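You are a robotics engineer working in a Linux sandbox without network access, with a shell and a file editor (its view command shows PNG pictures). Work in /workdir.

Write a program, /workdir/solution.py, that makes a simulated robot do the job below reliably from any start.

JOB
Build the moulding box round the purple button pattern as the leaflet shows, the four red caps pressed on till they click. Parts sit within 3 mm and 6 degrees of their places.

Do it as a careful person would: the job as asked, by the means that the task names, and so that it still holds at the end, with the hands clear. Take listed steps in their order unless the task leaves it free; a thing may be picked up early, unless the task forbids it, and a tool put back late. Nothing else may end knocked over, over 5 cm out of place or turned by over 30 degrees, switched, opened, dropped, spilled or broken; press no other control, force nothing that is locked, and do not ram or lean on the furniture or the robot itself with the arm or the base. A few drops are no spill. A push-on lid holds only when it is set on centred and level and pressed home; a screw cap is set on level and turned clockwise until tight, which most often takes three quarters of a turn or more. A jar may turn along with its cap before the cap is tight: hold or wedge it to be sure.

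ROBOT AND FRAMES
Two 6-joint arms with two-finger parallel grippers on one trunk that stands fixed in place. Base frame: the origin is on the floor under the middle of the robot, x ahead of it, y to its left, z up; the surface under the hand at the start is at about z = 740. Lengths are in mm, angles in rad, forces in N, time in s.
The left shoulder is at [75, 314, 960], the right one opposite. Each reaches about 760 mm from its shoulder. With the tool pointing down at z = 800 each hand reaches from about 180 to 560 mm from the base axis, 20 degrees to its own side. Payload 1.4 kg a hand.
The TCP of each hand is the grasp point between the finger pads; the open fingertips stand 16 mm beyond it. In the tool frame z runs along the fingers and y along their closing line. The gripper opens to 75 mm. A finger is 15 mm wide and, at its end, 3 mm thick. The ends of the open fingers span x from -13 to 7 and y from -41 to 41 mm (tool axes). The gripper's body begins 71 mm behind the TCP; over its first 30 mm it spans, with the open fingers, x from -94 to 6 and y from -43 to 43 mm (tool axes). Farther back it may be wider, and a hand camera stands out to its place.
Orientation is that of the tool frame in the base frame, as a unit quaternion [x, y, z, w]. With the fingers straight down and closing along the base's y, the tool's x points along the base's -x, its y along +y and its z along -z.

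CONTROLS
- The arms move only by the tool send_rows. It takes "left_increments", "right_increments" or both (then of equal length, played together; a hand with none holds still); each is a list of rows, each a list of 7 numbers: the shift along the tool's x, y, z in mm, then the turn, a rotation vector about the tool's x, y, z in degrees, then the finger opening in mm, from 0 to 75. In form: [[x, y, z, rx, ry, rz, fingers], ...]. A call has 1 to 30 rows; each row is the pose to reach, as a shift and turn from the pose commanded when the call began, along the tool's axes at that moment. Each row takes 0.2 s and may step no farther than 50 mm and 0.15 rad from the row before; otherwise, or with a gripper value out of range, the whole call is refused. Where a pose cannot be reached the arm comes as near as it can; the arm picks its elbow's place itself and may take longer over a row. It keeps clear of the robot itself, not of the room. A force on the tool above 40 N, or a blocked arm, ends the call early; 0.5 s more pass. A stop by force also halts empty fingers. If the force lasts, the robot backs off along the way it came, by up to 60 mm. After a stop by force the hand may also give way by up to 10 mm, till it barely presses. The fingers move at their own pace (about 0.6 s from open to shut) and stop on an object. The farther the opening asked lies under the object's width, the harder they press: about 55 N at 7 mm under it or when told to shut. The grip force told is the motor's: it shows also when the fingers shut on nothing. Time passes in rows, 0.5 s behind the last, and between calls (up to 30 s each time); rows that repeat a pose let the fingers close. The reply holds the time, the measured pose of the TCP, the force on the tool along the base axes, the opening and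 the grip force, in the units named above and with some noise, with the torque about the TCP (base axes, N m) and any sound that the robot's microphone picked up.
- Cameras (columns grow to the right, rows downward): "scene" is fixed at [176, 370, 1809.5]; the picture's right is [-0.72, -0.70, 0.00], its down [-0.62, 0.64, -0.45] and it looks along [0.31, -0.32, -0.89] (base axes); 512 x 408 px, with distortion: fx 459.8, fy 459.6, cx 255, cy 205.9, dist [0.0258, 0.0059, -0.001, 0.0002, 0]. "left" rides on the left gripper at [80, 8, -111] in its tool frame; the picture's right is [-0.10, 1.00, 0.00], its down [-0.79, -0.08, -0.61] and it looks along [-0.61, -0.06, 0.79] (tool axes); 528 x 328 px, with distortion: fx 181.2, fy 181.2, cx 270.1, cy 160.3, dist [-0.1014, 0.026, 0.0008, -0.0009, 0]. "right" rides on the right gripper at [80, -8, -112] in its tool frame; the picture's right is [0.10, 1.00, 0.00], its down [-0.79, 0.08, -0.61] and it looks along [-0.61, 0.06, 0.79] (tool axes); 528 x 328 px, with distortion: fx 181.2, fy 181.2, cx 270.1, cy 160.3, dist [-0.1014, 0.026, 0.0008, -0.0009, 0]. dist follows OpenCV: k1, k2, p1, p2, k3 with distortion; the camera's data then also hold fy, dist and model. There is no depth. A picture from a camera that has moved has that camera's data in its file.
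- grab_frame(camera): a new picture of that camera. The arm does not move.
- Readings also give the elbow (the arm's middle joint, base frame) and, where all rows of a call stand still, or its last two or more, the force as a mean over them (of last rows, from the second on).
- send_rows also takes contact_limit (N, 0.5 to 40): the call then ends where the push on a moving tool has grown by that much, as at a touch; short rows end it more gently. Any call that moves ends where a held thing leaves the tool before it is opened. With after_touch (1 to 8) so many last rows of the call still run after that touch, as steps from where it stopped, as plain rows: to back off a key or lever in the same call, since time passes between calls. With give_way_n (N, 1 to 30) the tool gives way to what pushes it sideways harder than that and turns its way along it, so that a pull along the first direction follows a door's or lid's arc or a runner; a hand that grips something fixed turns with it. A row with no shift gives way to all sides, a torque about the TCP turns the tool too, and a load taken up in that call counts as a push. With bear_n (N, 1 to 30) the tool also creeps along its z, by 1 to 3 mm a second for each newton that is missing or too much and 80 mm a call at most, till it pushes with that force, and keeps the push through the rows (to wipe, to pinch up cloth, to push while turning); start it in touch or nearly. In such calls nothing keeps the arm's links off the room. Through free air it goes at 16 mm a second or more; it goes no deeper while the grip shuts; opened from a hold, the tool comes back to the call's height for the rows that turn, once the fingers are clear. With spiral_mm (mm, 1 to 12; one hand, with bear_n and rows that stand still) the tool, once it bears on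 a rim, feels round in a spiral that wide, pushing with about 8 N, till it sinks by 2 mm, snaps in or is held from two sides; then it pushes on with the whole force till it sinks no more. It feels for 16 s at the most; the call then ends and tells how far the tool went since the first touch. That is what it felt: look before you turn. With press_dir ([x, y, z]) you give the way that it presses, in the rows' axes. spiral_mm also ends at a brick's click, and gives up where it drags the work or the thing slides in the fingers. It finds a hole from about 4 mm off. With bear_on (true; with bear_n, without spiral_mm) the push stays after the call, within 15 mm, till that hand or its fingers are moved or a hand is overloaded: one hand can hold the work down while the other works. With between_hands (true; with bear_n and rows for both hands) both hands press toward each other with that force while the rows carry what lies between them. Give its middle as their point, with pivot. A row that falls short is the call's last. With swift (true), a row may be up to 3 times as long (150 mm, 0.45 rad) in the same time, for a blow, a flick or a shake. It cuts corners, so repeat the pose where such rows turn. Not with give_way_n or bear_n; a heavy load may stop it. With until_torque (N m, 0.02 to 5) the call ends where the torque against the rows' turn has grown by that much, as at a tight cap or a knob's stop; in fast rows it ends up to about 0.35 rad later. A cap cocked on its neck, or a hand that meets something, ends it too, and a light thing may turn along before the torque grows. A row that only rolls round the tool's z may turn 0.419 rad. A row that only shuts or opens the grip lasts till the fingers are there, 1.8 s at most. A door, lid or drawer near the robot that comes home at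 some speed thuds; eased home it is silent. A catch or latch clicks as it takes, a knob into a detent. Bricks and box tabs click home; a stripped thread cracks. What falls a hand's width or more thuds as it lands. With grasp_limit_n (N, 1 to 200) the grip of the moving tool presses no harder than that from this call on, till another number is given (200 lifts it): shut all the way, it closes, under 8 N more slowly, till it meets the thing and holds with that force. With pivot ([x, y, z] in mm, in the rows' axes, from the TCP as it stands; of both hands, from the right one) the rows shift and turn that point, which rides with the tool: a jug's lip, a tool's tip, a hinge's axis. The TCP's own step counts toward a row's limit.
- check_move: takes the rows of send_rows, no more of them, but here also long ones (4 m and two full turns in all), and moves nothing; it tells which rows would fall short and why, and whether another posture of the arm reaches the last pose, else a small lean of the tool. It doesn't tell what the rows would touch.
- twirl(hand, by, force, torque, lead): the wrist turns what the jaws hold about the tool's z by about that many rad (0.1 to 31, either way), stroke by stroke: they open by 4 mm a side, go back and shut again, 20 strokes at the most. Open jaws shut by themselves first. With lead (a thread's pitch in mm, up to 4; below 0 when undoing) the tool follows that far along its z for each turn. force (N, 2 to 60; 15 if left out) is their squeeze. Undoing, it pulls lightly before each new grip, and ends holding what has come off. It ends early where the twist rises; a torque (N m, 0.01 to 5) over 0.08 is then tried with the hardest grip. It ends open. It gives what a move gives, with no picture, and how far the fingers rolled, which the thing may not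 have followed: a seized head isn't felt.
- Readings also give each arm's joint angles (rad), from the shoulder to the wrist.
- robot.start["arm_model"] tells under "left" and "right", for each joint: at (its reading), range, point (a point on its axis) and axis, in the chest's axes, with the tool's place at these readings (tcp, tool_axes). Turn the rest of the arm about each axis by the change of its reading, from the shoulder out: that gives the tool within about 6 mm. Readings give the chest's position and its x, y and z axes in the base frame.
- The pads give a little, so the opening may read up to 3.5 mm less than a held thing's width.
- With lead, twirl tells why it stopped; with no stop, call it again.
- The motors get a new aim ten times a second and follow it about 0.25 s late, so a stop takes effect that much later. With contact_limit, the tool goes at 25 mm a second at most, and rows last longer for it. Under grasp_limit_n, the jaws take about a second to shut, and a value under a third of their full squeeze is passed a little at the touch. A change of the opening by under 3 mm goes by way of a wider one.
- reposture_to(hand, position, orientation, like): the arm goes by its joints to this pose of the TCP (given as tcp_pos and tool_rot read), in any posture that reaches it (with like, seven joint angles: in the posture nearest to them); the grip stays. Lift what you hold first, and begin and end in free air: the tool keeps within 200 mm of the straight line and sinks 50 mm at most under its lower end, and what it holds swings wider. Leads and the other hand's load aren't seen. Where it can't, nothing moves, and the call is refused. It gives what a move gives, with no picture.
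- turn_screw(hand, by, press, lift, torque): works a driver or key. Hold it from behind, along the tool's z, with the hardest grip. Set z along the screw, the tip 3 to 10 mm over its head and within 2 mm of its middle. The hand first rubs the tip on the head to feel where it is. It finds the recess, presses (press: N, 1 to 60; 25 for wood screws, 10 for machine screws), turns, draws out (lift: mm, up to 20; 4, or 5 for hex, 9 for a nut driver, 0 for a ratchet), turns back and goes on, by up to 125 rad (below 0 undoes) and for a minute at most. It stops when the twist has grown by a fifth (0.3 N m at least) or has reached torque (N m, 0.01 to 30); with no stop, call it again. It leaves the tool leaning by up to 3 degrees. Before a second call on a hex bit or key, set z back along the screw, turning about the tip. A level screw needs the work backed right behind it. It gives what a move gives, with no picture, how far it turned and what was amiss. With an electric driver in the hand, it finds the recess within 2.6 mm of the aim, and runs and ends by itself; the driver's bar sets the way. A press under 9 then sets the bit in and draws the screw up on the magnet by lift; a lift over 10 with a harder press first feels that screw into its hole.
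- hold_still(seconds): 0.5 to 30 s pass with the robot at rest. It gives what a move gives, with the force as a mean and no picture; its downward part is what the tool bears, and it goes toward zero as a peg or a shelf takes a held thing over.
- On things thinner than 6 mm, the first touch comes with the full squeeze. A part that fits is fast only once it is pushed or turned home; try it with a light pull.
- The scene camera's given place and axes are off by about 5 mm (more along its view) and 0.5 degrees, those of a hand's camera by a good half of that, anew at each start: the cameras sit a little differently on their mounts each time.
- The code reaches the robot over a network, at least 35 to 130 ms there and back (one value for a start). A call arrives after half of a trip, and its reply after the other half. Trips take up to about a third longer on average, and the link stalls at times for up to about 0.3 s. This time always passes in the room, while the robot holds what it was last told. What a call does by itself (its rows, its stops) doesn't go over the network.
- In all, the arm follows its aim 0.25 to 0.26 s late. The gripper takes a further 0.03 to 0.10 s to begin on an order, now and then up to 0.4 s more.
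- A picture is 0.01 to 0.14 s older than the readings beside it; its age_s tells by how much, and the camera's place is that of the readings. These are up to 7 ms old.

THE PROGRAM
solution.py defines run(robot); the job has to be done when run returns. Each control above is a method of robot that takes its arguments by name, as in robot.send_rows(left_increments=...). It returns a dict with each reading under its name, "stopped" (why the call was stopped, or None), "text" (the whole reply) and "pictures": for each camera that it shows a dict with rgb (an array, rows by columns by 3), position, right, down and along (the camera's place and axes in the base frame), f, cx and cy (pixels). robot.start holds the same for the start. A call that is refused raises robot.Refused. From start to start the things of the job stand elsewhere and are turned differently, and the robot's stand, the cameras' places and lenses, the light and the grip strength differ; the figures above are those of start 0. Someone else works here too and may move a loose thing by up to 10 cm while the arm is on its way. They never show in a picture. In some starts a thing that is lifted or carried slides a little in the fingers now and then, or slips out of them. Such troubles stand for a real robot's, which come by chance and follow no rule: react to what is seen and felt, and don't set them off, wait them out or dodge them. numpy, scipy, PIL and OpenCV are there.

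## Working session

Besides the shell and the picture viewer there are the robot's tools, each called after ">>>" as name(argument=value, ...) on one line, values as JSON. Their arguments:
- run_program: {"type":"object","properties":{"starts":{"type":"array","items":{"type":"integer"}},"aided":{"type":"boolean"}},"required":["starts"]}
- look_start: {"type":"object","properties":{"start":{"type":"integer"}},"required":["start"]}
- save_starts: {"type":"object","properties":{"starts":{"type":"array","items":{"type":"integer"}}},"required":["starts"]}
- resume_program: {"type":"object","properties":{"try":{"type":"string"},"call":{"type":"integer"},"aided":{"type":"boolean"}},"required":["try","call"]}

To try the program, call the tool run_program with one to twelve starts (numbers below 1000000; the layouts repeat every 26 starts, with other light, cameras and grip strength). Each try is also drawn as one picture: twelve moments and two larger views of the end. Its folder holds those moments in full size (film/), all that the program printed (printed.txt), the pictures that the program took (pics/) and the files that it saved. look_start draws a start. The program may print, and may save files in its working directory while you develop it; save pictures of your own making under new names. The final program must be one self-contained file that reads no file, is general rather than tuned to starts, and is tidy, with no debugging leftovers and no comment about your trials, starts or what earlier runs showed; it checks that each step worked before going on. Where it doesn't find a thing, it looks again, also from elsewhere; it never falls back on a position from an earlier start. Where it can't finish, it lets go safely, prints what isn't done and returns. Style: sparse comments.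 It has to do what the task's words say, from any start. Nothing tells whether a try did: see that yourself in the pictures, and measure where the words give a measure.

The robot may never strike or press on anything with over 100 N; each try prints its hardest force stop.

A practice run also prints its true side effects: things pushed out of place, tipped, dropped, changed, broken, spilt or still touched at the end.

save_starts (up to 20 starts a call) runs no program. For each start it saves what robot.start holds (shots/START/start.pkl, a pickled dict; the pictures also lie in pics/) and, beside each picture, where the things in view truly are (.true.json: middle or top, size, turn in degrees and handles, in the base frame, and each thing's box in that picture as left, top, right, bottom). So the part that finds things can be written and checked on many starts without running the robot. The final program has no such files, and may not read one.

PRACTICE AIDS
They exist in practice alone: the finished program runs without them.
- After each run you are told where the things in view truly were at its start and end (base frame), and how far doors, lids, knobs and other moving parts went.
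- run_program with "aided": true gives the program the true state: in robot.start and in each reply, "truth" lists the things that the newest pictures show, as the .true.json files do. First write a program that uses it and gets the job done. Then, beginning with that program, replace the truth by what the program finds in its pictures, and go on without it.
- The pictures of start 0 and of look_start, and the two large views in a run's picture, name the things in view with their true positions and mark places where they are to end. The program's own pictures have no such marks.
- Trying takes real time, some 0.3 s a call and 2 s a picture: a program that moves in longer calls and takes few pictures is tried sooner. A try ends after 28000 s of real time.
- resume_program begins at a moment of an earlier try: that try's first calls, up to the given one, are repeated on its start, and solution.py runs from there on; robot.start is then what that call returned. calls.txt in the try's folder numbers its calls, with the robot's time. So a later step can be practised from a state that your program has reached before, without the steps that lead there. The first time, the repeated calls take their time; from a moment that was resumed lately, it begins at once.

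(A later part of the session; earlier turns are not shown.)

```bash
cd /workdir; cat src/8_plan*; cat w/e5.py w/j1.py; cat w/v.py w/s.sh
```

```text
# ---------------------------------------------------------------- planning

BULK = np.array([(0, 0, 0), (-94, 0, -65), (95, 0, -100), (-41, -85, -166), (-41, 85, -166), (-125, 0, -166)], float)


def rocked(tools, pivots, ways):
    """Each tool pose raised, turned across and about its closing line and twisted, in each way: ways x poses."""
    closing = tools[..., :3, 1]
    rises, rolls, pitches, twists = (np.reshape(column, (-1,) + (1,) * closing.ndim) for column in np.transpose(ways))
    vectors = np.radians(rolls * unit(np.cross(Z, closing)) + pitches * closing)
    R = Rotation.from_rotvec((twists * Z + 0 * closing).reshape(-1, 3), True) * Rotation.from_rotvec(vectors.reshape(-1, 3))
    R = R.as_matrix().reshape(vectors.shape + (3,))
    motions = np.zeros(vectors.shape[:-1] + (4, 4))
    motions[..., :3, :3], motions[..., 3, 3] = R, 1
    motions[..., :3, 3] = pivots - (R @ pivots[..., None])[..., 0] + rises * Z
    return motions @ tools


def reach_cost(arm, tools, rise, leniency=0.0, fussy=0.3):
    """What speaks against these tool poses and those just above them; infinite out of reach."""
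    cost = np.full(tools.shape[:-2], np.inf)
    usable = (tools[..., 2, 2] < -0.3) & (np.abs(tools[..., 2, 1]) < 0.45)
    low = tools[usable]
    high = low.copy()
    high[:, 2, 3] += np.broadcast_to(rise, usable.shape)[usable]
    q = arm.rough_joints(low)
    slack = np.minimum(arm.kin.slack(q), arm.kin.slack(arm.rough_joints(high)) + 0.02) + leniency
    cost[usable] = np.where(slack > 0.08, (np.maximum(0.22 - slack, 0) / 0.07) ** 2, np.inf) + 3 * (1 + low[:, 2, 2])
    cost[usable] += fussy * (np.maximum(1.15 - q[:, 2], 0) / 0.25) ** 2
    ahead = placed(inverse(arm.calibration.stand) @ low, BULK)[..., 0].min(1) - 165
    cost[usable] += np.where(ahead > -65, np.maximum(-ahead, 0) / 6, np.inf)
    for pose, penalty in arm.barred:
        near = np.linalg.norm(placed(low, BULK) - apply(pose, BULK), axis=-1).max(1) < 45
        cost[usable] += np.where(near, penalty, 0)
    return cost


def tightness(room):
    return np.where(room > 0, 2.5 * np.exp(-np.abs(room) / 1.5), np.inf)


def room_cost(arm, tools, opening, ground, leniency=0.0):
    points, needed = hand_points(round(opening))
    points = placed(tools, points)
    near_robot = (apply(inverse(arm.calibration.stand), points)[..., 0] < 130) & (points[..., 2] < 50)
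    return tightness((np.where(near_robot, -9, ground.clearance(points)) - needed).min(-1) + leniency)


def cheapest(arm, tools, cost, openings, ground, leniency=0.0):
    """Of several tool poses for each grasp (ways x grasps), the best one that has room, and its cost."""
    tools, cost = tools.reshape(-1, len(openings), 4, 4), cost.reshape(-1, len(openings))
    finite = np.isfinite(cost)
    tried = finite & (cost.argsort(0).argsort(0) < 2000 // max(finite.any(0).sum(), 1) + 3)
    total = np.full(cost.shape, np.inf)
    for opening in np.unique(openings):
        some = tried & (openings == opening)
        total[some] = cost[some] + room_cost(arm, tools[some], opening, ground, leniency)
    return tools[total.argmin(0), np.arange(len(openings))], total.min(0)


def takings(arm, part, ground, twists=(0,)):
    """For each grasp, the tool pose that takes the part where it lies, and the cost.

    With a twist the jaws, wide open, stand across the part at that angle and turn it as they shut.
    """
    kind = part.kind
    grasps, widths, costs = kind.grasps
    tools = (part.pose @ kind.spins[:None if kind.round else 1])[:, None] @ grasps
    ways = np.array(list(itertools.product([0], [0] if kind.round else np.linspace(-1, 1, 9) * kind.rock, [0], twists)))
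    tools = rocked(tools, tools[..., :3, :3] @ PINCH + tools[..., :3, 3], ways)
    aslant = 3 * (ways[:, 1] / kind.rock) ** 2 + np.abs(ways) @ [0, 1 / 8, 0, 1 / 15]
    cost = reach_cost(arm, tools, 25) + aslant[:, None, None] + 4 * tools[..., 2, 1] ** 2 + costs
    if any(twists):
        return cheapest(arm, tools, cost, 0 * widths + 75, Ground([part.body()], ground))
    return cheapest(arm, tools, cost, widths + 7, ground)


def seatings(arm, kind, seat, grasps, widths, ground, leniency=0.0):
    """For each grasp, the tool pose at which the part is let go in its seat, and the cost."""
    ways, costs = kind.lets * [1.0, 1, 1, 0], kind.lets[:, 3, None, None]
    ways[:, 0] += np.abs(kind.points[:, 1]).max() * np.sin(np.radians(np.hypot(ways[:, 1], ways[:, 2])))
    tools = rocked((seat @ kind.spins)[:, None] @ grasps, seat[:3, 3], ways)
    cost = reach_cost(arm, tools, (kind.entry + 5 - kind.lets[:, 0])[:, None, None], leniency / 30, 1.0)
    return cheapest(arm, tools, 1.5 * cost + costs, widths + 4, ground, leniency)


def set_downs(kind, ground):
    """Poses in which a part can be left to wait, their costs, and for each the poses that it then counts as."""
    spots = np.array(list(itertools.product(range(-170, 101, 15), range(-340, 341, 15), [0])))
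    around = np.array([turn(Z, a) @ X * r for a in range(0, 360, 12) for r in np.linspace(0, kind.radius + 12, 9)])
    near, far = (ground.height.ravel()[ground.cells(spots[:, None] + around * s)] for s in (1, 1 + 45 / kind.radius))
    crowding, chosen = (far > 10).mean(1), []
    for i in np.argsort(crowding + RNG.random(len(spots)) / 50):
        if np.abs(near[i]).max() < 0.5 and all(norm(spots[i] - spots[k]) > 55 for k in chosen):
            chosen.append(i)
    flat = Ground([Body(Shape([box((-99, 99), (-99, 99), (TABLE, 0), "board")]))])
    rests = [(np.eye(4), {"pin": 4, "short wall": 2, "notched wall": 2}.get(kind.name, 0))]
    if kind.round:
        rests.append((settled(kind, frame(R=turn(Y, 90)) @ frame(-kind.middle), flat), 2))
    if kind.round and kind.name != "pin":
        rests += [(dropped(kind, frame(R=turn(Y, tilt)), flat), 1.5) for tilt in (-14, 14)]
    options = []
    for i in chosen[:20]:
        upright = len(options) + np.arange(24)
        for (pose, cost), yaw in itertools.product(rests, range(0, 360, 15)):
            alike = upright if kind.round and pose[2, 2] > 0.9 else np.full(24, len(options))
            options.append((frame(spots[i], turn(Z, yaw)) @ pose, cost + 6 * crowding[i], alike))
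    for x, y in itertools.product(sum(RACKS.values(), ()), range(RACK_Y - 60, RACK_Y + 61, 15)):
        pose = frame((x, y, 0), turn(Z, 90))
        if kind.name in RACKS and ground.lift(apply(pose, kind.points)) < 0.5:
            options.append((pose, abs(y - RACK_Y) / 60, np.full(24, len(options))))
    if not options:
        raise Trouble(f"there is no room to set the {kind.name} down")
    return tuple(map(np.array, zip(*options)))


class Route:
    """The cheapest way to bring a part to its seat, with set-downs for a new grasp or the other arm if need be.

    With no seat, any set-down that keeps clear of the given points will do.
    """

    HOP = 6.0

    def __init__(self, arms, part, ground, seat=None, keep_clear=None):
        self.arms, self.part, self.kind, self.ground = arms, part, part.kind, ground
        self.seat, self.keep_clear = seat, keep_clear
        grasps, widths, _ = self.kind.grasps
        self.direct = np.array([np.inf * widths if seat is None else seatings(arm, self.kind, seat, grasps, widths, ground)[1]
                                for arm in arms])

    def stops(self):
        """The set-down poses, the cost of going on from each, and the cost of going on with each arm and grasp."""
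        kind, (grasps, widths, grip_costs) = self.kind, self.kind.grasps
        poses, base, alike = set_downs(kind, self.ground)
        table = np.full((len(self.arms), len(poses), len(grasps)), np.inf)
        hands = [hand_points(round(width + 7)) for width in widths]
        for up in np.unique(poses[:, 2].round(3), axis=0):
            floor = tightness(np.array([(points @ (up @ g)[:3] + up @ g[:, 3] - needed).min()
                                        for g, (points, needed) in zip(grasps, hands)]))
            rows, columns = np.flatnonzero((poses[:, 2].round(3) == up).all(1)), np.flatnonzero(np.isfinite(floor))
            for k, arm in enumerate(self.arms):
                table[k][np.ix_(rows, columns)] = reach_cost(arm, poses[rows, None] @ grasps[columns], 25) + floor[columns]
        if self.seat is None:
            clear = [kind.shape.clearance(apply(inverse(pose), self.keep_clear), 9).min() > 7 for pose in poses]
            onward = np.where(clear, base, np.inf)
            return poses, onward, (table + onward[:, None]).min(1)
        holding = self.direct
        for _ in range(3):
            onward = (table + (holding + grip_costs)[:, None]).min((0, 2))[alike].min(1) + base + self.HOP
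            holding = np.minimum(self.direct, (table + onward[:, None]).min(1))
        return poses, onward, holding

    def first_grasp(self, ground=None):
        """(cost, arm, tool pose, index of the grasp) with which to begin."""
        tools, costs = map(np.array, zip(*[takings(arm, self.part, ground or self.ground) for arm in self.arms]))
        if self.kind.name == "bridge" and (costs + self.direct).min() > 5:
            for k, arm in enumerate(self.arms):
                others, twisted = takings(arm, self.part, ground or self.ground, (-40, -20, 20, 40))
                tools[k][twisted < costs[k]], costs[k] = others[twisted < costs[k]], np.minimum(costs[k], twisted)
        total = costs + self.direct
        if total.min() > costs.min() + self.HOP + 2:
            total = costs + self.stops[2]
        k, grasp = np.unravel_index(total.argmin(), total.shape)
        return total[k, grasp], self.arms[k], tools[k, grasp], grasp

    def release(self, arm, grasp, width):
        """(tool pose, whether that is the seat) for the part as it is held; None if there is no place for it."""
        best = (np.inf, None, False)
        if self.seat is not None:
            tools, costs = seatings(arm, self.kind, self.seat, grasp[None], np.array([width]), self.ground, 1.0)
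            best = (costs[0], tools[0], True)
        if best[0] > self.HOP + 4:
            poses, onward, _ = self.stops
            tools = poses @ grasp
            cost = reach_cost(arm, tools, 25, 0.03) + onward
            some = np.argsort(cost)[:300]
            cost = cost[some] + room_cost(arm, tools[some], width + 7, self.ground, 1.0)
            if cost.min() < best[0] - 2:
                best = (cost.min(), tools[some[cost.argmin()]], False)
        return best[1:] if np.isfinite(best[0]) else None


def next_route(arms, bench, parts, seat):
    """The route to take next toward filling the seat: that of one of the parts, or of another that is in its way."""
    options = []
    for part in parts:
        route = Route(arms, part, bench.ground(part), seat)
        options.append((route.first_grasp()[0], len(options), route))
    for _, _, route in options[:] if min(options)[0] > 9 else ():
        part = route.part
        near = [p for p in bench.standing(part) if p.seat is None and norm(p.middle - part.middle) < 130 + p.kind.radius]
        near = sorted(near, key=lambda p: norm(p.middle - part.middle) - p.kind.radius)[:4]
        for group in [*itertools.combinations(near, 1), *itertools.combinations(near[:3], 2)]:
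            if Route.HOP * len(group) + 2 > min(options)[0]:
                break
            cost, _, tool, grasp = route.first_grasp(bench.ground(part, *group))
            if cost + Route.HOP * len(group) < min(options)[0]:
                hand = apply(tool, hand_points(round(part.kind.grasps[1][grasp] + 10))[0])
                for other in group:
                    aside = Route(arms, other, bench.ground(other), None, hand)
                    options.append((cost + Route.HOP * len(group) + aside.first_grasp()[0] / 2, len(options), aside))
    return min(options)[2] if np.isfinite(min(options)[0]) else None

def which(robot):
    K = pickle.load(open('/workdir/w/keys.pkl', 'rb')); p = robot.start['pictures']['scene']
    return min(K, key=lambda i: norm(np.subtract(K[i], [*p['position'], p['f'], p['cx'] * 10, p['cy'] * 10])))

@logged
def run(robot):
    i = which(robot)
    name = {2: 'cone', 10: 'cone', 11: 'cone', 20: 'cap', 3: 'cap', 5: 'cap', 9: 'pattern', 13: 'pattern', 14: 'short wall', 16: 'short wall', 17: 'notched wall', 21: 'notched wall'}[i]
    job = Job(robot); job.orient(); job.survey(); rng = np.random.default_rng(i)
    for seat in [s for n, s in STEPS if n == name]:
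        arm = None
        for _ in range(6):
            route = next_route(job.arms, job.bench, job.loose(name), seat)
            arm = job.fetch(route)
            if not arm: continue
            tool, final = route.release(arm, inverse(arm.in_hand), arm.held_width)
            if final: break
            job.deliver(arm, route)
        goal = tool @ arm.in_hand; kind = arm.held.kind; arm.snapped = False
        note('GOAL', name, goal[:3, 3], 'lean', angle(tool[:3, 2], -Z), 'ray', apply(tool, arm.in_hand[:3, 3]) - (tool @ arm.mount)[:3, 3], 'q', arm.joints(tool))
        depth = max(kind.entry - (apply(goal, kind.points)[:, 2].min() - seat[2, 3]), 0)
        mouth = shifted(goal, depth * Z)
        tolerance = tolerances((0.35, 0.35, 4.5), (2.5, 2.5, 20) if kind.round else (1.5, 1.5, 0.3))
        job.move(arm, shifted(mouth, 18 * Z) @ inverse(arm.in_hand))
        job.gauge(arm, job.look(arm, True))
        for trial in range(5 if name == 'cap' else 16):
            a = rng.uniform(0, 6.28); off = np.array([math.cos(a), math.sin(a), 0]) * (rng.uniform(0.3, 2.0) if name != 'cap' else 2.4 - 0.6 * trial)
            aim = shifted(mouth, off); c0 = TAP.calls
            arm.lower(shifted(aim, 7 * Z) @ inverse(arm.in_hand))
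            job.align(arm, aim, 7, tolerance)
            foot = arm.in_hand[:3, 3]; c1 = TAP.calls
            e = arm.errors(mouth @ inverse(arm.in_hand), foot, tolerance, 7)[0] * tolerance
            def read(): return deg(gap(arm.tool() @ arm.in_hand, mouth))
            arm.plunge(foot, apply(arm.tool(), foot)[2] - mouth[2, 3] + 4); R = [read()]
            for drive, force in ((6, 0), (2, 3), (2, 6)):
                if R[-1][2] < -3.8 - force / 6: break
                arm.wiggle(foot, drive, force); R.append(read())
            arm.rest()
            p = job.look(arm, True, True); job.gauge(arm, p)
            note('TRIAL', c1 - c0, 'aimed', -deg(e)[[0, 1, 5]], 'first', R[0][:2], 'z', np.array(R)[:, 2], 'seen', deg(gap(p.tool @ arm.in_hand, mouth)), arm.snapped)
            sunk = mouth[2, 3] - (p.tool @ arm.in_hand)[2, 3]
            if name == 'cap' and (sunk > 4 or arm.snapped):
                for force in (8, 12, 16):
                    if not arm.snapped: arm.press(foot, [force - 3, force])
                arm.rest(); break
            arm.follow(arm.column(arm.tool(), 15 + max(sunk, 0)), gently=True)
        part = job.let_go(arm); part.pose = part.seat = seat
        fit = job.bench.measure(part, [job.look(arm, True)], spread_of((1, 1, 3), 3), (NARROW,))
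        note('CHECK', fit.quality, fit.count, deg(fit.nudge))
        if name != 'cap': break


@logged
def run(robot):
    import os

    job = Job(robot); job.orient(); job.survey()
    for k, (name, seat) in enumerate(STEPS):
        note('=====', k, name)
        try: checkpoint(job, k)
        except Exception as e: note('checkpoint failed', e)
        job.fill(name, seat)
"""v.py run scale half cols mode(o/p/b) calls..."""
exec(open('/workdir/w/dev.py').read())
r=Run(sys.argv[1]); s,half,cols=map(int,sys.argv[2:5]); mode=sys.argv[5]
ims=[r.view(int(n),s,half,None,o,'h' in mode) for n in sys.argv[6:] for o in ([False] if 'p' in mode else [True] if 'o' in mode else [False,True])]
mont(ims,'/workdir/w/a.png',cols)
grep -E "=====|FETCH|DELIVER|PLUNGED \[|LOWERED \[|CHECK|TEXT|DROPPED|gone|found|press|shut|Error|Trouble" runs/$1/trace.txt | cut -c1-170
```

```bash
cd /workdir; for s in 9 13 14 16 17 21; do echo "--- $s"; grep -E "GOAL|TRIAL|CHECK|TEXT" runs/017_start$s/trace.txt | cut -c1-210; grep -c SLID runs/017_start$s/trace.txt; done
```

```text
--- 9
[36 104s] GOAL pattern [ 0.    0.   17.18] lean 42.07 ray [ -9.23 142.36 -52.99] q [ 0.38  1.09  1.    0.63  0.9  -1.08]
[59 136s] TRIAL 16 aimed [ 0.87 -0.42 -0.02] first [ 0.12 -0.39] z [-1.67 -5.29] seen [ 0.22 -0.01 -4.92  0.39  0.38 -0.14] False
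[73 152s] TRIAL 9 aimed [-0.93 -0.82  0.01] first [-0.99 -0.48] z [-0.26 -4.32] seen [ 0.21  0.27 -4.88  0.62  0.41 -0.12] False
[97 175s] TRIAL 19 aimed [-0.34 -1.99  0.  ] first [-0.66 -2.12] z [-1.12 -5.35] seen [ 0.33  0.09 -4.7   0.43  0.33  0.26] False
[111 190s] TRIAL 9 aimed [ 1.16 -1.43  0.03] first [ 0.42 -1.89] z [-1.29 -6.01] seen [ 0.38  0.05 -4.98  0.47  0.52  0.16] False
[123 202s] TRIAL 8 aimed [ 1.38  0.57 -0.02] first [-0.51 -0.13] z [-6.05] seen [ 0.16  0.13 -5.23  0.35  1.03 -0.05] False
[136 216s] TRIAL 8 aimed [-0.69  0.36  0.04] first [-0.96  0.27] z [-1.12 -5.31] seen [ 0.36  0.56 -4.85  0.79  0.51 -0.25] False
[152 231s] TRIAL 12 aimed [ 2.03  0.34 -0.02] first [ 0.32 -0.18] z [-4.86] seen [ 0.17  0.01 -5.02  0.23  1.18  0.04] False
[168 248s] TRIAL 11 aimed [ 1.97 -0.08  0.03] first [ 0.19 -0.62] z [-3.61 -5.87] seen [ 0.68  0.78 -5.1   0.62  0.81 -0.06] False
[185 265s] TRIAL 12 aimed [-0.15  1.65  0.02] first [-0.76  1.33] z [-1.68 -5.39] seen [ 0.51  0.83 -5.31  0.46  1.03 -0.41] False
[197 278s] TRIAL 7 aimed [-0.04  1.57 -0.03] first [-0.61  1.07] z [-2.22 -5.36] seen [ 0.42  0.89 -5.01  0.56  0.57 -0.39] False
[209 291s] TRIAL 7 aimed [ 0.12  1.81 -0.03] first [-0.76  1.46] z [-2.48 -6.06] seen [ 0.23  0.93 -5.08  0.68  0.94 -0.35] False
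[223 305s] TRIAL 10 aimed [2.01 0.16 0.08] first [ 0.14 -0.39] z [-5.7] seen [ 0.33  0.06 -5.2   0.25  0.91  0.13] False
[240 325s] TRIAL 11 aimed [ 1.51 -1.2  -0.  ] first [ 0.69 -1.28] z [-0.96 -4.05 -5.25] seen [ 2.77  0.92 -3.21  0.25  0.    0.35] False
[252 338s] TRIAL 7 aimed [-0.26 -1.   -0.02] first [-1.06 -1.04] z [-1.55 -6.1 ] seen [ 0.75  0.38 -4.82  0.51  0.22 -0.13] False
[264 350s] TRIAL 8 aimed [0.72 0.05 0.11] first [-0.44 -0.29] z [-4.7] seen [ 0.3   0.09 -3.94  0.4   0.29  0.12] False
[296 384s] TRIAL 27 aimed [-0.53  1.08 -0.03] first [-1.26  0.75] z [-1.61 -5.86] seen [ 0.42  0.55 -5.22  0.56  1.1  -0.47] False
[301 390s] CHECK 0.99 124 [ 0.13  2.09  2.66  3.6  -0.36  0.56]
0
--- 13
[36 90s] GOAL pattern [-0.   0.  15.3] lean 6.48 ray [   7.95  -63.3  -139.97] q [0.34 0.99 1.15 0.97 1.45 1.95]
[74 143s] TRIAL 28 aimed [ 1.18 -1.3   0.06] first [ 1.26 -1.4 ] z [-2.26 -3.08 -4.21 -5.68] seen [-0.61  0.71 -2.73 -0.04  0.79  0.14] False
[99 172s] TRIAL 18 aimed [ 0.37 -0.84  0.02] first [ 0.64 -0.49] z [ 0.81  0.58 -0.28 -1.07] seen [ 0.01 -2.64 -0.07 -0.34 -0.3   0.55] False
[131 206s] TRIAL 25 aimed [ 1.86  1.02 -0.04] first [1.86 0.81] z [-0.33 -0.57 -1.51 -2.4 ] seen [ 5.26  1.17 -0.09 -0.03  0.    0.22] False
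[173 255s] TRIAL 35 aimed [-0.47 -0.4   0.03] first [-0.05 -0.18] z [ 1.4   1.53  0.9  -0.44] seen [-0.13 -2.74  0.88  0.22  0.77  1.52] False
[206 292s] TRIAL 26 aimed [ 1.47 -1.3   0.1 ] first [ 0.87 -1.39] z [-1.5  -1.82 -2.45 -3.2 ] seen [-0.64  1.01  1.63 -3.49  1.62  0.45] False
[233 323s] TRIAL 20 aimed [-0.52  1.68 -0.02] first [-0.9   1.89] z [-2.2  -2.63 -3.54 -4.87] seen [-1.03  0.71 -2.08 -0.45  0.54 -0.33] False
[259 351s] TRIAL 19 aimed [ 1.03  0.33 -0.04] first [3.78 1.61] z [4.49 4.48 3.71 2.61] seen [ 2.37  1.21  5.97 -2.18  0.53  0.62] False
[312 414s] TRIAL 46 aimed [0.65 1.59 0.28] first [3.8  3.16] z [9.15 9.44 8.51 5.94] seen [ 1.27  0.76  8.17 -1.27 -0.22  1.61] False
[359 469s] TRIAL 40 aimed [-0.6  -0.17  0.12] first [3.52 2.03] z [6.95 7.01 5.88 3.34] seen [ 1.51  0.75  6.93 -1.77  0.06  1.43] False
[405 521s] TRIAL 39 aimed [0.67 2.74 0.37] first [3.26 3.79] z [8.33 8.67 7.42 5.19] seen [ 0.9   1.23  6.87 -1.5   0.42  1.38] False
[454 576s] TRIAL 42 aimed [ 0.27  1.27 -0.09] first [3.79 2.68] z [2.39 2.42 1.88 0.6 ] seen [ 4.61  1.42  2.23  1.26 -0.53 -0.26] False
[502 634s] TRIAL 41 aimed [ 1.24 -0.07  0.02] first [4.58 1.36] z [6.25 6.43 5.45 4.09] seen [ 2.25  1.57  7.64 -0.84 -0.09  0.81] False
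[545 684s] TRIAL 36 aimed [ 0.95 -1.85 -0.09] first [ 0.17 -1.93] z [-2.36 -2.61 -3.7  -4.89] seen [-0.78 -0.34 -0.39 -4.14  0.96 -0.2 ] False
[589 736s] TRIAL 37 aimed [-1.36 -0.79 -0.06] first [1.35 0.75] z [ 2.78  2.13  1.28 -1.  ] seen [ 1.35  0.97  3.38 -2.02  1.12  1.06] False
[642 794s] TRIAL 46 aimed [-0.05 -0.63 -0.07] first [ 0.4  -0.13] z [ 1.25  0.24 -0.7  -2.47] seen [-1.09  1.87  0.88  1.16  1.78  0.05] False
[678 834s] TRIAL 29 aimed [0.31 0.95 0.03] first [2.49 1.57] z [ 0.41 -0.03 -0.62 -1.61] seen [ 1.67  1.47  2.51 -0.22  1.64  0.37] False
[683 840s] CHECK 0.98 121 [ 2.02  1.3   8.37  6.98 -4.01  0.35]
48
--- 14
[38 92s] GOAL short wall [  0. -68.  20.] lean 38.66 ray [133.14   5.75 -76.75] q [0.37 0.66 1.76 0.13 1.79 0.31]
[60 119s] TRIAL 14 aimed [ 0.1  -0.58  0.09] first [0.71 0.09] z [  1.25   0.41 -12.16] seen [ -1.8    0.78 -13.47  -0.63   0.71   0.14] False
[79 142s] TRIAL 12 aimed [-0.64 -1.87 -0.01] first [ 0.01 -1.59] z [ 0.2  -0.05 -0.46 -1.25] seen [ 1.32 -1.56  0.33 -1.63 -0.66 -0.24] False
[96 162s] TRIAL 10 aimed [-0.58 -0.73  0.15] first [-0.1  -0.73] z [ 0.47 -0.16 -0.57 -1.66] seen [ 3.24 -1.22  0.14 -1.61  0.04 -0.14] False
[114 183s] TRIAL 11 aimed [-0.12 -1.46 -0.03] first [ 0.15 -1.66] z [-0.67 -1.62 -2.28 -2.86] seen [ 4.08 -1.85 -0.41 -1.2  -0.65 -0.37] False
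[137 205s] TRIAL 18 aimed [-1.23  0.21  0.01] first [-0.36  0.83] z [ -2.8  -12.21] seen [  0.73   1.06 -11.33  -0.62   0.47   0.5 ] False
[153 221s] TRIAL 11 aimed [-0.07 -0.42 -0.14] first [ 0.64 -0.26] z [ -0.71 -10.45] seen [ 0.71  1.04 -9.75 -0.94  0.91  0.57] False
[166 239s] TRIAL 6 aimed [-0.9  -1.05 -0.22] first [-0.19 -0.75] z [-0.33 -1.24 -1.9  -2.6 ] seen [ 4.19 -1.52 -0.6  -1.65 -0.85 -0.71] False
[176 250s] TRIAL 5 aimed [-1.02  0.63  0.03] first [-0.16  1.42] z [ -2.26 -11.41] seen [  0.87   1.   -11.02  -0.93   0.45   0.33] False
[187 262s] TRIAL 6 aimed [ 0.    1.52 -0.04] first [-0.17  1.56] z [ -3.19 -11.91] seen [  0.71   0.97 -11.52  -1.2    1.3    0.49] False
[197 273s] TRIAL 5 aimed [ 0.34 -0.1  -0.29] first [1.78 0.93] z [ -1.76 -11.93] seen [  1.12   0.98 -11.3   -0.68   0.8    0.39] False
[206 283s] TRIAL 4 aimed [-2.2   0.22  0.2 ] first [-1.16  0.93] z [ -2.28 -11.2 ] seen [  1.08   1.06 -10.66  -0.49   0.38   0.46] False
[215 294s] TRIAL 4 aimed [-1.01 -0.19 -0.11] first [0.48 0.79] z [ -3.51 -14.49] seen [  1.07   1.08 -14.    -0.63   0.83   0.52] False
[229 311s] TRIAL 7 aimed [-0.4  -0.65 -0.02] first [0.41 0.02] z [-0.31 -1.01 -1.51 -2.1 ] seen [ 3.72 -0.57  0.13 -1.96 -0.52 -0.25] False
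[241 324s] TRIAL 7 aimed [ 0.71  1.32 -0.17] first [0.29 1.44] z [ -3.79 -14.73] seen [  1.     1.03 -14.37  -1.14   1.44   0.6 ] False
[254 339s] TRIAL 8 aimed [ 0.23  0.34 -0.06] first [0.51 0.99] z [ -3.21 -14.37] seen [  1.13   0.99 -14.35  -0.8    1.25   0.57] False
[271 360s] TRIAL 10 aimed [ 1.84 -0.67 -0.04] first [ 3.63 -0.07] z [  0.18  -0.14  -0.16 -22.85] seen [  1.01   0.86 -22.66  -1.58   1.93   0.99] False
[274 364s] TEXT heard: thud
[276 366s] CHECK 0.28 36 [-0.13 -0.99 -1.14  0.4   0.41 -7.11]
3
--- 16
[34 87s] GOAL short wall [  0. -68.  20.] lean 35.91 ray [137.18  -6.26 -83.7 ] q [0.57 1.05 0.98 0.6  1.89 0.44]
[61 121s] TRIAL 20 aimed [-0.83 -0.2   0.34] first [-1.36 -0.56] z [-1.56 -7.31] seen [-1.45 -0.48 -7.45  0.82 -1.04  0.4 ] False
[81 147s] TRIAL 13 aimed [ 1.03  0.65 -0.02] first [0.51 0.56] z [-0.02 -0.22 -1.25 -7.25] seen [ -4.25  -0.32 -20.74   2.39   0.42   0.23] False
[132 215s] TRIAL 46 aimed [ 4.42 -2.71  0.04] first [ 4.42 -2.61] z [ 0.41 -4.7 ] seen [ 5.19 -1.2  -4.41 -4.15 -8.98 -0.14] False
[182 284s] TRIAL 46 aimed [-0.13  2.62  0.13] first [-1.26  3.5 ] z [-3.91] seen [-1.04  5.15 -2.   -4.11 -7.87  0.3 ] False
[232 351s] TRIAL 46 aimed [-3.11  5.92  0.11] first [-4.41  7.26] z [-6.] seen [-2.93  5.46 -2.86 -3.75 -7.7  -0.  ] False
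[285 422s] TRIAL 46 aimed [-2.29  3.21 -0.09] first [-2.28  3.41] z [-1.76  3.7  -3.28 -4.12] seen [-1.36  5.94 -2.82 -1.12 -2.08  0.04] False
[335 486s] TRIAL 46 aimed [-0.56  2.04 -0.06] first [-2.82  5.14] z [-5.17] seen [-1.52  5.32 -4.4  -0.31 -1.82  0.12] False
[386 554s] TRIAL 46 aimed [ 1.1  -0.32 -0.09] first [-2.8   2.22] z [-3.67 -6.66] seen [-1.27  4.62 -5.05 -1.23 -2.2  -0.3 ] False
[437 619s] TRIAL 46 aimed [-3.14  1.4   0.03] first [-0.84  0.35] z [ 2.52 -8.22] seen [-1.82  4.84 -6.98 -0.68 -2.2   0.06] False
[481 675s] TRIAL 37 aimed [-2.11  1.4   0.04] first [-2.37  1.81] z [-1.02 -3.53 -4.2  -5.03] seen [-2.49  4.88 -3.76  2.16  1.2  -0.28] False
[507 707s] TRIAL 19 aimed [0.97 0.15 0.1 ] first [0.04 0.46] z [-0.59 -0.84 -1.5  -2.29] seen [-0.91 -0.3  -1.16  0.75  0.02 -0.17] False
[530 736s] TRIAL 16 aimed [-1.2  -0.55  0.04] first [-2.33 -0.09] z [-0.75 -1.32 -2.08 -2.95] seen [-1.02  1.82 -1.41  1.4   0.21 -0.04] False
[559 770s] TRIAL 22 aimed [0.84 0.91 0.04] first [-0.79  1.86] z [-0.91 -1.24 -2.04 -4.8 ] seen [-2.32  4.34 -3.82  1.18  0.83 -0.67] False
[575 791s] TRIAL 9 aimed [-0.29 -1.21  0.19] first [-0.94 -1.21] z [-1.63 -2.85 -3.63 -4.36] seen [-1.27 -1.04 -1.72  0.73  0.51 -0.02] False
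[593 814s] TRIAL 11 aimed [-0.54 -0.93  0.09] first [-1.37 -0.88] z [-1.5  -1.79 -2.49 -3.45] seen [-0.9  -0.43 -1.35  0.81 -0.07 -0.02] False
[620 847s] TRIAL 20 aimed [1.19 1.13 0.09] first [-0.7   1.65] z [-1.84 -3.27 -3.67 -6.6 ] seen [-2.37  4.55 -4.13  2.3   0.88 -0.66] False
[625 853s] CHECK 0.06 47 [-0.05 -0.86  0.82  3.02 -0.01  0.5 ]
6
--- 17
[34 84s] GOAL notched wall [52.  0. 36.] lean 36.80 ray [140.22 -48.15 -96.01] q [0.37 0.9  1.15 0.45 1.8  0.25]
[54 106s] TRIAL 14 aimed [ 0.68 -0.34  0.1 ] first [ 0.21 -0.3 ] z [ 0.07 -7.38] seen [-0.5  -0.06 -7.76  0.32  0.98  0.43] False
[67 119s] TRIAL 8 aimed [-1.15 -0.32 -0.11] first [-1.02 -0.66] z [ 1.29 -8.3 ] seen [-0.49 -0.24 -9.45  0.25  0.73  0.46] False
[88 141s] TRIAL 15 aimed [0.34 1.02 0.04] first [0.12 0.77] z [ -0.4   -0.91 -16.19] seen [ -0.64   0.5  -16.26   0.88   0.71   0.63] False
[106 160s] TRIAL 13 aimed [-0.82  0.79  0.12] first [-0.26  0.54] z [-0.15 -9.4 ] seen [ -0.47  -0.03 -10.08   0.55   0.39   0.37] False
[130 184s] TRIAL 19 aimed [ 0.32 -0.17  0.1 ] first [-0.06 -0.05] z [ -1.52 -10.11] seen [ -0.59  -0.12 -11.15   0.67   0.56   0.47] False
[148 201s] TRIAL 13 aimed [-0.22  1.   -0.05] first [-0.13  0.49] z [ 0.14 -8.99] seen [ -0.57  -0.03 -10.1    0.1    0.99   0.41] False
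[161 218s] TRIAL 6 aimed [2.17 1.18 0.03] first [2.12 1.01] z [ 0.6   0.72 -0.69 -1.88] seen [ 8.79 -0.15  0.1   0.64 -1.23  0.02] False
[176 233s] TRIAL 10 aimed [ 0.31 -0.14  0.02] first [ 0.01 -0.41] z [-0.35 -9.89] seen [ -0.53  -0.22 -10.86   0.13   0.72   0.44] False
[192 250s] TRIAL 11 aimed [-0.77 -0.5  -0.01] first [-0.46 -0.66] z [ -0.42 -11.28] seen [ -0.57  -0.49 -12.04   0.04   0.84   0.46] False
[209 268s] TRIAL 12 aimed [0.91 0.34 0.15] first [0.18 0.28] z [ -2.27 -10.12] seen [ -0.62   0.37 -11.11   0.24   0.79   0.39] False
[222 285s] TRIAL 6 aimed [ 0.7   1.33 -0.  ] first [0.44 1.19] z [  0.45  -0.09  -1.78 -26.45] seen [ -0.85   0.6  -26.01   1.36   0.73   0.59] False
[246 309s] TRIAL 19 aimed [-0.84 -0.34 -0.07] first [-0.08 -0.78] z [ 0.71 -9.49] seen [ -0.56  -0.45 -11.15   0.35   0.86   0.33] False
[258 325s] TRIAL 5 aimed [ 1.72 -1.07  0.06] first [ 1.88 -1.16] z [ 1.55  1.39  0.3  -0.94] seen [ 8.31 -1.78  0.45  0.38 -0.93  0.1 ] False
[277 343s] TRIAL 14 aimed [-0.62  0.76  0.26] first [-0.86  0.85] z [ -3.25 -13.93] seen [ -0.6    0.38 -15.31   0.65   0.94   0.39] False
[302 367s] TRIAL 20 aimed [-0.73  1.48  0.06] first [-0.49  0.72] z [ -1.99 -13.  ] seen [ -0.69   0.4  -14.56   0.63   0.72   0.51] False
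[312 378s] TRIAL 5 aimed [-1.05  1.86 -0.12] first [-0.13  1.18] z [  0.61 -12.23] seen [ -0.55   0.41 -13.98   0.86   0.66   0.33] False
[317 385s] CHECK 0.08 192 [-0.39 -0.62  7.98 -3.35 -1.63 -1.59]
0
--- 21
[34 83s] GOAL notched wall [52.  0. 36.] lean 35.97 ray [ 139.16  -47.83 -102.3 ] q [0.38 0.96 1.03 0.56 1.84 0.29]
[50 103s] TRIAL 9 aimed [ 0.25 -1.3   0.15] first [ 0.23 -1.4 ] z [ -0.27  -0.82 -23.2 ] seen [ -0.66   0.43 -22.88   1.24   1.4    0.11] False
[63 116s] TRIAL 8 aimed [-0.03 -0.36  0.01] first [-0.72 -0.39] z [ -3.69 -13.94] seen [ -0.15  -0.33 -13.84   0.78   1.04  -0.04] False
[81 136s] TRIAL 13 aimed [-1.44 -1.07  0.01] first [-1.74 -1.93] z [  0.17 -10.94] seen [ -0.47  -0.53 -11.86   0.42   0.39   0.17] False
[99 152s] TRIAL 14 aimed [-0.57 -0.13  0.08] first [-1.28 -0.13] z [-5.71] seen [-0.73 -0.22 -5.43  0.61  0.7  -0.06] False
[115 171s] TRIAL 9 aimed [ 1.32 -0.27  0.17] first [ 0.85 -0.68] z [ 0.05 -0.42 -1.29 -2.66] seen [ 7.55 -2.56  0.3   0.24 -0.25  0.33] False
[133 188s] TRIAL 13 aimed [0.59 1.47 0.01] first [-0.09  1.01] z [-1.07 -9.95] seen [ 0.03  0.11 -9.95  0.25  0.13 -0.  ] False
[146 201s] TRIAL 8 aimed [1.1  0.39 0.25] first [ 0.36 -0.17] z [ -0.79 -12.22] seen [ -0.08  -0.55 -12.59   0.26   0.74  -0.03] False
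[159 217s] TRIAL 7 aimed [ 1.34 -0.96  0.08] first [ 0.7  -0.87] z [ -0.47  -0.89 -18.35] seen [ -0.83   0.3  -18.32  -0.06   1.36   0.41] False
[173 230s] TRIAL 10 aimed [ 0.42  0.57 -0.  ] first [-1.05  0.64] z [-5.28] seen [-0.7   0.42 -4.86 -0.19  0.72  0.02] False
[185 242s] TRIAL 7 aimed [ 0.98 -0.31  0.06] first [ 0.39 -0.73] z [ -0.56 -11.84] seen [ -0.08  -0.57 -12.42   0.33   0.63   0.08] False
[196 252s] TRIAL 7 aimed [-1.44  0.53  0.07] first [-1.55  0.26] z [-6.31] seen [-0.7   0.24 -5.78  0.34  0.24 -0.1 ] False
[214 271s] TRIAL 13 aimed [-0.46  0.4   0.04] first [-0.72  0.3 ] z [ -2.07 -11.74] seen [  0.09  -0.59 -12.09   0.15   0.23   0.01] False
[224 282s] TRIAL 5 aimed [ 0.17  1.18 -0.  ] first [-0.48  0.78] z [ -1.1  -10.02] seen [ -0.03  -0.4  -10.01   0.34   0.55  -0.04] False
[238 298s] TRIAL 8 aimed [ 0.4  -1.25  0.01] first [-0.03 -1.25] z [ -0.84  -1.44 -19.53] seen [ -0.89   0.35 -19.37   0.22   1.46   0.21] False
[247 306s] TRIAL 5 aimed [-0.4   0.33 -0.02] first [-1.17  0.32] z [-4.28] seen [-0.67  0.39 -4.19 -0.01  0.66 -0.16] False
[261 320s] TRIAL 9 aimed [ 0.18 -0.61 -0.01] first [-0.26 -0.86] z [ -0.44 -10.75] seen [ -0.27  -0.57 -11.    -0.04   0.78  -0.19] False
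[264 325s] TEXT heard: thud
[266 327s] CHECK 0.21 201 [ 1.09 -2.27 12.07  2.81  8.35  1.73]
0
```

```bash
cd /workdir; grep -vE "kick|settle" runs/017_start13/trace.txt | sed -n '30,110p' | cut -c1-200
```

```text
[36 90s] GOAL pattern [-0.   0.  15.3] lean 6.48 ray [   7.95  -63.3  -139.97] q [0.34 0.99 1.15 0.97 1.45 1.95]
[40 106s] look right q 0.96 544 [ 0.62  0.81  0.08  0.18 -0.02 -0.  ] sd [0.22 0.15 0.06 0.07 0.08 0.04]
[40 106s] gauge 0.70 0.77 153 [-0.11  0.02  0.4   0.48  0.03  0.08] sd [0.09 0.19 0.24 0.37 0.35 0.17]
[42 108s] look right q 0.96 588 [-0.56  0.49  0.17  0.03 -0.02  0.07] sd [0.14 0.09 0.04 0.05 0.06 0.03]
[42 108s] gauge 0.70 0.77 150 [-0.16  0.13  0.5   0.5   0.03  0.02] sd [0.09 0.2  0.24 0.37 0.35 0.17]
[42 108s] ALIGN [ 1.39  3.82  3.14  0.66 -0.92  0.43]
[44 109s] look right q 0.95 613 [ 0.07 -0.3   0.26 -0.05 -0.   -0.05] sd [0.12 0.08 0.04 0.04 0.05 0.03]
[44 109s] gauge 0.70 0.74 151 [-0.18  0.17  0.52  0.52 -0.01  0.01] sd [0.09 0.22 0.25 0.37 0.35 0.17]
[44 109s] gauge 4 0.90 154 [-0.35  3.52  2.36 -2.58  0.19 -0.34] sd [0.09 0.15 0.25 0.5  0.36 0.18]
[44 109s] SLID
[44 109s] ALIGN [ 1.67 -2.09  1.68  2.73 -1.    0.34]
[53 118s] look right q 0.95 605 [ 0.2   0.56 -0.61  0.03 -0.06 -0.02] sd [0.12 0.09 0.05 0.04 0.05 0.03]
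[53 118s] gauge 0.70 0.68 152 [-0.26 -0.21  0.12  0.29  0.18 -0.3 ] sd [0.09 0.33 0.3  0.44 0.36 0.18]
[53 118s] gauge 4 0.49 158 [-0.19  3.56 -0.55  2.05  0.04 -0.22] sd [0.1  0.29 0.43 0.91 0.4  0.19]
[53 118s] gauge 10 0.45 164 [-0.19  5.92 -0.58  2.39  0.04 -0.27] sd [0.09 1.48 0.45 1.04 0.4  0.2 ]
[53 118s] ALIGN [ 1.65  1.96 -0.17 -0.05 -1.42  0.33]
[59 124s] look right q 0.96 606 [-0.21 -0.18 -0.02 -0.07  0.07 -0.03] sd [0.11 0.08 0.05 0.04 0.04 0.02]
[59 124s] gauge 0.70 0.83 153 [-0.72  1.95  2.36 -0.15  0.15 -0.11] sd [0.1  0.15 0.23 0.39 0.36 0.19]
[59 124s] gauge 4 0.76 154 [-0.74  2.23  2.79 -0.62  0.17 -0.12] sd [0.1  0.16 0.23 0.53 0.36 0.19]
[59 124s] gauge 10 0.41 124 [  0.23 -18.88  -7.5   24.45   0.42  -0.05] sd [0.16 0.29 0.62 0.4  0.35 0.27]
[59 124s] ALIGN [ 1.7  -1.66 -3.36 -0.11 -1.32 -0.38]
[64 128s] look right q 0.95 605 [-0.01  0.05  0.7   0.15  0.03  0.04] sd [0.11 0.08 0.05 0.04 0.04 0.02]
[64 128s] gauge 0.70 0.60 133 [-0.15 -0.37 -0.17  0.21  0.18 -0.31] sd [0.14 0.4  0.43 0.51 0.36 0.22]
[64 128s] gauge 4 0.78 129 [ 0.29 -3.28 -2.33  3.06  0.05  0.17] sd [0.13 0.18 0.41 0.7  0.35 0.21]
[64 128s] SLID
[64 128s] ALIGN [-1.79  5.15  2.21 -2.67 -0.52 -0.25]
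[74 143s] look right q 0.96 622 [ 1.13 -1.89 -0.82 -0.17 -0.17 -0.19] sd [0.17 0.13 0.04 0.08 0.07 0.03]
[74 143s] gauge 0.70 0.97 149 [-0.1   0.7   0.57 -0.11  0.01  0.08] sd [0.09 0.11 0.23 0.34 0.35 0.16]
[74 143s] TRIAL 28 aimed [ 1.18 -1.3   0.06] first [ 1.26 -1.4 ] z [-2.26 -3.08 -4.21 -5.68] seen [-0.61  0.71 -2.73 -0.04  0.79  0.14] False
[77 146s] look right q 0.95 596 [ 1.64 -1.89  0.43 -0.07 -0.19 -0.16] sd [0.12 0.08 0.05 0.04 0.05 0.03]
[77 146s] gauge 0.70 0.73 149 [-0.06 -0.05  0.16  0.37 -0.06  0.13] sd [0.09 0.24 0.25 0.39 0.35 0.18]
[77 146s] gauge 4 0.91 152 [-0.28  3.33  1.88 -2.91  0.17 -0.33] sd [0.09 0.14 0.25 0.52 0.36 0.18]
[77 146s] SLID
[77 146s] ALIGN [ 5.43 -1.63  0.62  3.05 -1.49  0.37]
[80 149s] look right q 0.92 626 [-1.86  1.99 -0.33  0.11  0.15  0.16] sd [0.11 0.09 0.05 0.04 0.05 0.03]
[80 149s] gauge 0.70 0.62 129 [-0.11 -0.35 -0.18  0.15  0.16 -0.24] sd [0.14 0.4  0.45 0.53 0.36 0.23]
[80 149s] gauge 4 0.46 160 [-0.75  4.37  1.73  4.35  0.08  0.57] sd [0.1  0.39 0.45 0.98 0.4  0.21]
[80 149s] gauge 10 0.44 135 [-0.48 -5.8   0.62  4.81  0.07  0.76] sd [0.14 0.3  0.63 1.12 0.39 0.23]
[80 149s] ALIGN [-1.13  3.48  0.18  1.07 -1.05  0.46]
[84 153s] look right q 0.96 624 [ 0.13 -0.03  0.01 -0.03 -0.02  0.01] sd [0.11 0.08 0.05 0.04 0.04 0.02]
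[84 153s] gauge 0.70 0.85 156 [-0.18  1.4   0.91 -0.97  0.19 -0.35] sd [0.09 0.15 0.24 0.41 0.37 0.18]
[84 153s] ALIGN [ 1.31 -1.17  0.16  0.91 -1.36  0.1 ]
[86 154s] look right q 0.96 604 [-0.47 -0.08 -1.13 -0.04  0.09 -0.02] sd [0.1  0.07 0.05 0.04 0.04 0.02]
[86 154s] gauge 0.70 0.69 154 [-0.23 -0.1   0.2   0.19  0.12 -0.21] sd [0.09 0.33 0.3  0.44 0.36 0.18]
[86 154s] gauge 4 0.76 148 [ 0.07 -2.98 -1.56  3.61 -0.    0.3 ] sd [0.1  0.2  0.27 0.47 0.36 0.18]
[86 154s] SLID
[86 154s] ALIGN [-0.34  3.48  2.34 -4.27 -0.57 -0.65]
[92 161s] look right q 0.96 616 [ 1.32 -1.36  0.22 -0.08 -0.13 -0.1 ] sd [0.11 0.08 0.05 0.04 0.05 0.03]
[92 161s] gauge 0.70 0.93 151 [ 0.04  1.37  0.49 -1.11  0.07 -0.07] sd [0.09 0.12 0.23 0.36 0.35 0.17]
[92 161s] ALIGN [ 1.98 -1.85  2.32  0.34 -0.08 -0.01]
[99 172s] look right q 0.95 616 [ 0.24  0.3  -0.11 -0.02 -0.06 -0.13] sd [0.17 0.11 0.05 0.06 0.07 0.03]
[99 172s] gauge 0.70 0.80 152 [ 0.16 -0.04 -0.21 -0.15 -0.04  0.15] sd [0.09 0.17 0.23 0.35 0.35 0.17]
[99 172s] TRIAL 18 aimed [ 0.37 -0.84  0.02] first [ 0.64 -0.49] z [ 0.81  0.58 -0.28 -1.07] seen [ 0.01 -2.64 -0.07 -0.34 -0.3   0.55] False
[102 175s] look right q 0.97 604 [ 0.83  0.41  0.42  0.1  -0.09 -0.06] sd [0.11 0.08 0.05 0.04 0.05 0.03]
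[102 175s] gauge 0.70 0.75 149 [ 0.15 -0.06 -0.19 -0.18 -0.02  0.14] sd [0.09 0.21 0.24 0.37 0.35 0.18]
[102 175s] ALIGN [ 2.63  4.03  3.24  0.68 -0.76  0.04]
[106 178s] look right q 0.94 662 [-0.44 -0.38  0.66 -0.02  0.06  0.01] sd [0.1  0.07 0.04 0.04 0.04 0.02]
[106 178s] gauge 0.70 0.86 138 [-0.07  0.57  0.44 -0.23 -0.04  0.2 ] sd [0.13 0.13 0.33 0.45 0.35 0.2 ]
[106 178s] ALIGN [-0.03 -0.6   1.14 -0.32 -0.43 -0.1 ]
[111 182s] look right q 0.94 637 [-0.08 -0.1   0.37  0.01  0.01  0.  ] sd [0.1  0.07 0.04 0.04 0.04 0.02]
[111 182s] gauge 0.70 0.89 150 [-0.49  1.63  1.83  0.06 -0.07  0.39] sd [0.09 0.12 0.23 0.34 0.35 0.17]
[111 182s] gauge 4 0.87 127 [-0.15  1.72  0.99 -1.51  0.05 -0.  ] sd [0.19 0.13 0.58 0.89 0.35 0.25]
[111 182s] ALIGN [ 0.66 -0.27  0.94  1.25 -0.69  0.2 ]
[117 188s] look right q 0.95 596 [-0.57  1.41  0.05  0.13  0.02  0.1 ] sd [0.1  0.07 0.05 0.04 0.04 0.02]
[117 188s] gauge 0.70 0.74 126 [ 0.18 -0.15 -0.31 -0.17 -0.07  0.18] sd [0.12 0.2  0.34 0.45 0.35 0.2 ]
[117 188s] gauge 4 0.74 127 [ 0.3  -0.19 -0.78 -0.81 -0.06  0.03] sd [0.14 0.22 0.45 0.75 0.35 0.22]
[117 188s] gauge 10 0.74 127 [ 0.31 -0.21 -0.81 -0.83 -0.06  0.03] sd [0.14 0.22 0.45 0.75 0.35 0.22]
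[117 188s] ALIGN [-0.77  3.67  1.42 -0.45 -0.85  0.03]
[121 192s] look right q 0.95 650 [ 0.52 -1.23 -0.18 -0.09 -0.01 -0.1 ] sd [0.1  0.07 0.05 0.03 0.04 0.02]
[121 192s] gauge 0.70 0.85 150 [ 0.    0.17  0.12 -0.07 -0.06  0.16] sd [0.09 0.13 0.24 0.35 0.35 0.17]
[121 192s] ALIGN [ 1.76 -0.98  0.33 -1.41 -1.13 -0.2 ]
[131 206s] look right q 0.95 640 [ 0.09  0.27 -0.93 -0.07  0.06 -0.03] sd [0.17 0.11 0.04 0.06 0.07 0.03]
[131 206s] gauge 0.70 0.97 149 [ 0.27  0.34 -0.46 -0.85  0.05 -0.08] sd [0.09 0.11 0.23 0.35 0.35 0.17]
[131 206s] TRIAL 25 aimed [ 1.86  1.02 -0.04] first [1.86 0.81] z [-0.33 -0.57 -1.51 -2.4 ] seen [ 5.26  1.17 -0.09 -0.03  0.    0.22] False
[134 209s] look right q 0.96 592 [ 0.51  0.18  0.18  0.05 -0.07 -0.03] sd [0.11 0.08 0.05 0.04 0.04 0.03]
[134 209s] gauge 0.70 0.74 149 [ 0.15 -0.25 -0.38 -0.04 -0.11  0.11] sd [0.09 0.23 0.25 0.38 0.35 0.18]
[134 209s] gauge 4 0.79 156 [-0.1   5.61  2.37 -6.52  0.06 -0.4 ] sd [0.1  0.17 0.24 0.6  0.36 0.2 ]
[134 209s] SLID
[134 209s] ALIGN [ 6.4  -0.89  0.63  6.23 -1.61  0.19]
[143 219s] look right q 0.95 598 [-1.02  0.42 -0.7   0.01  0.15  0.06] sd [0.14 0.1  0.06 0.05 0.05 0.03]
[143 219s] gauge 0.70 0.63 129 [-0.45  0.52  0.67  0.    0.22 -0.48] sd [0.15 0.24 0.37 0.53 0.37 0.24]
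```

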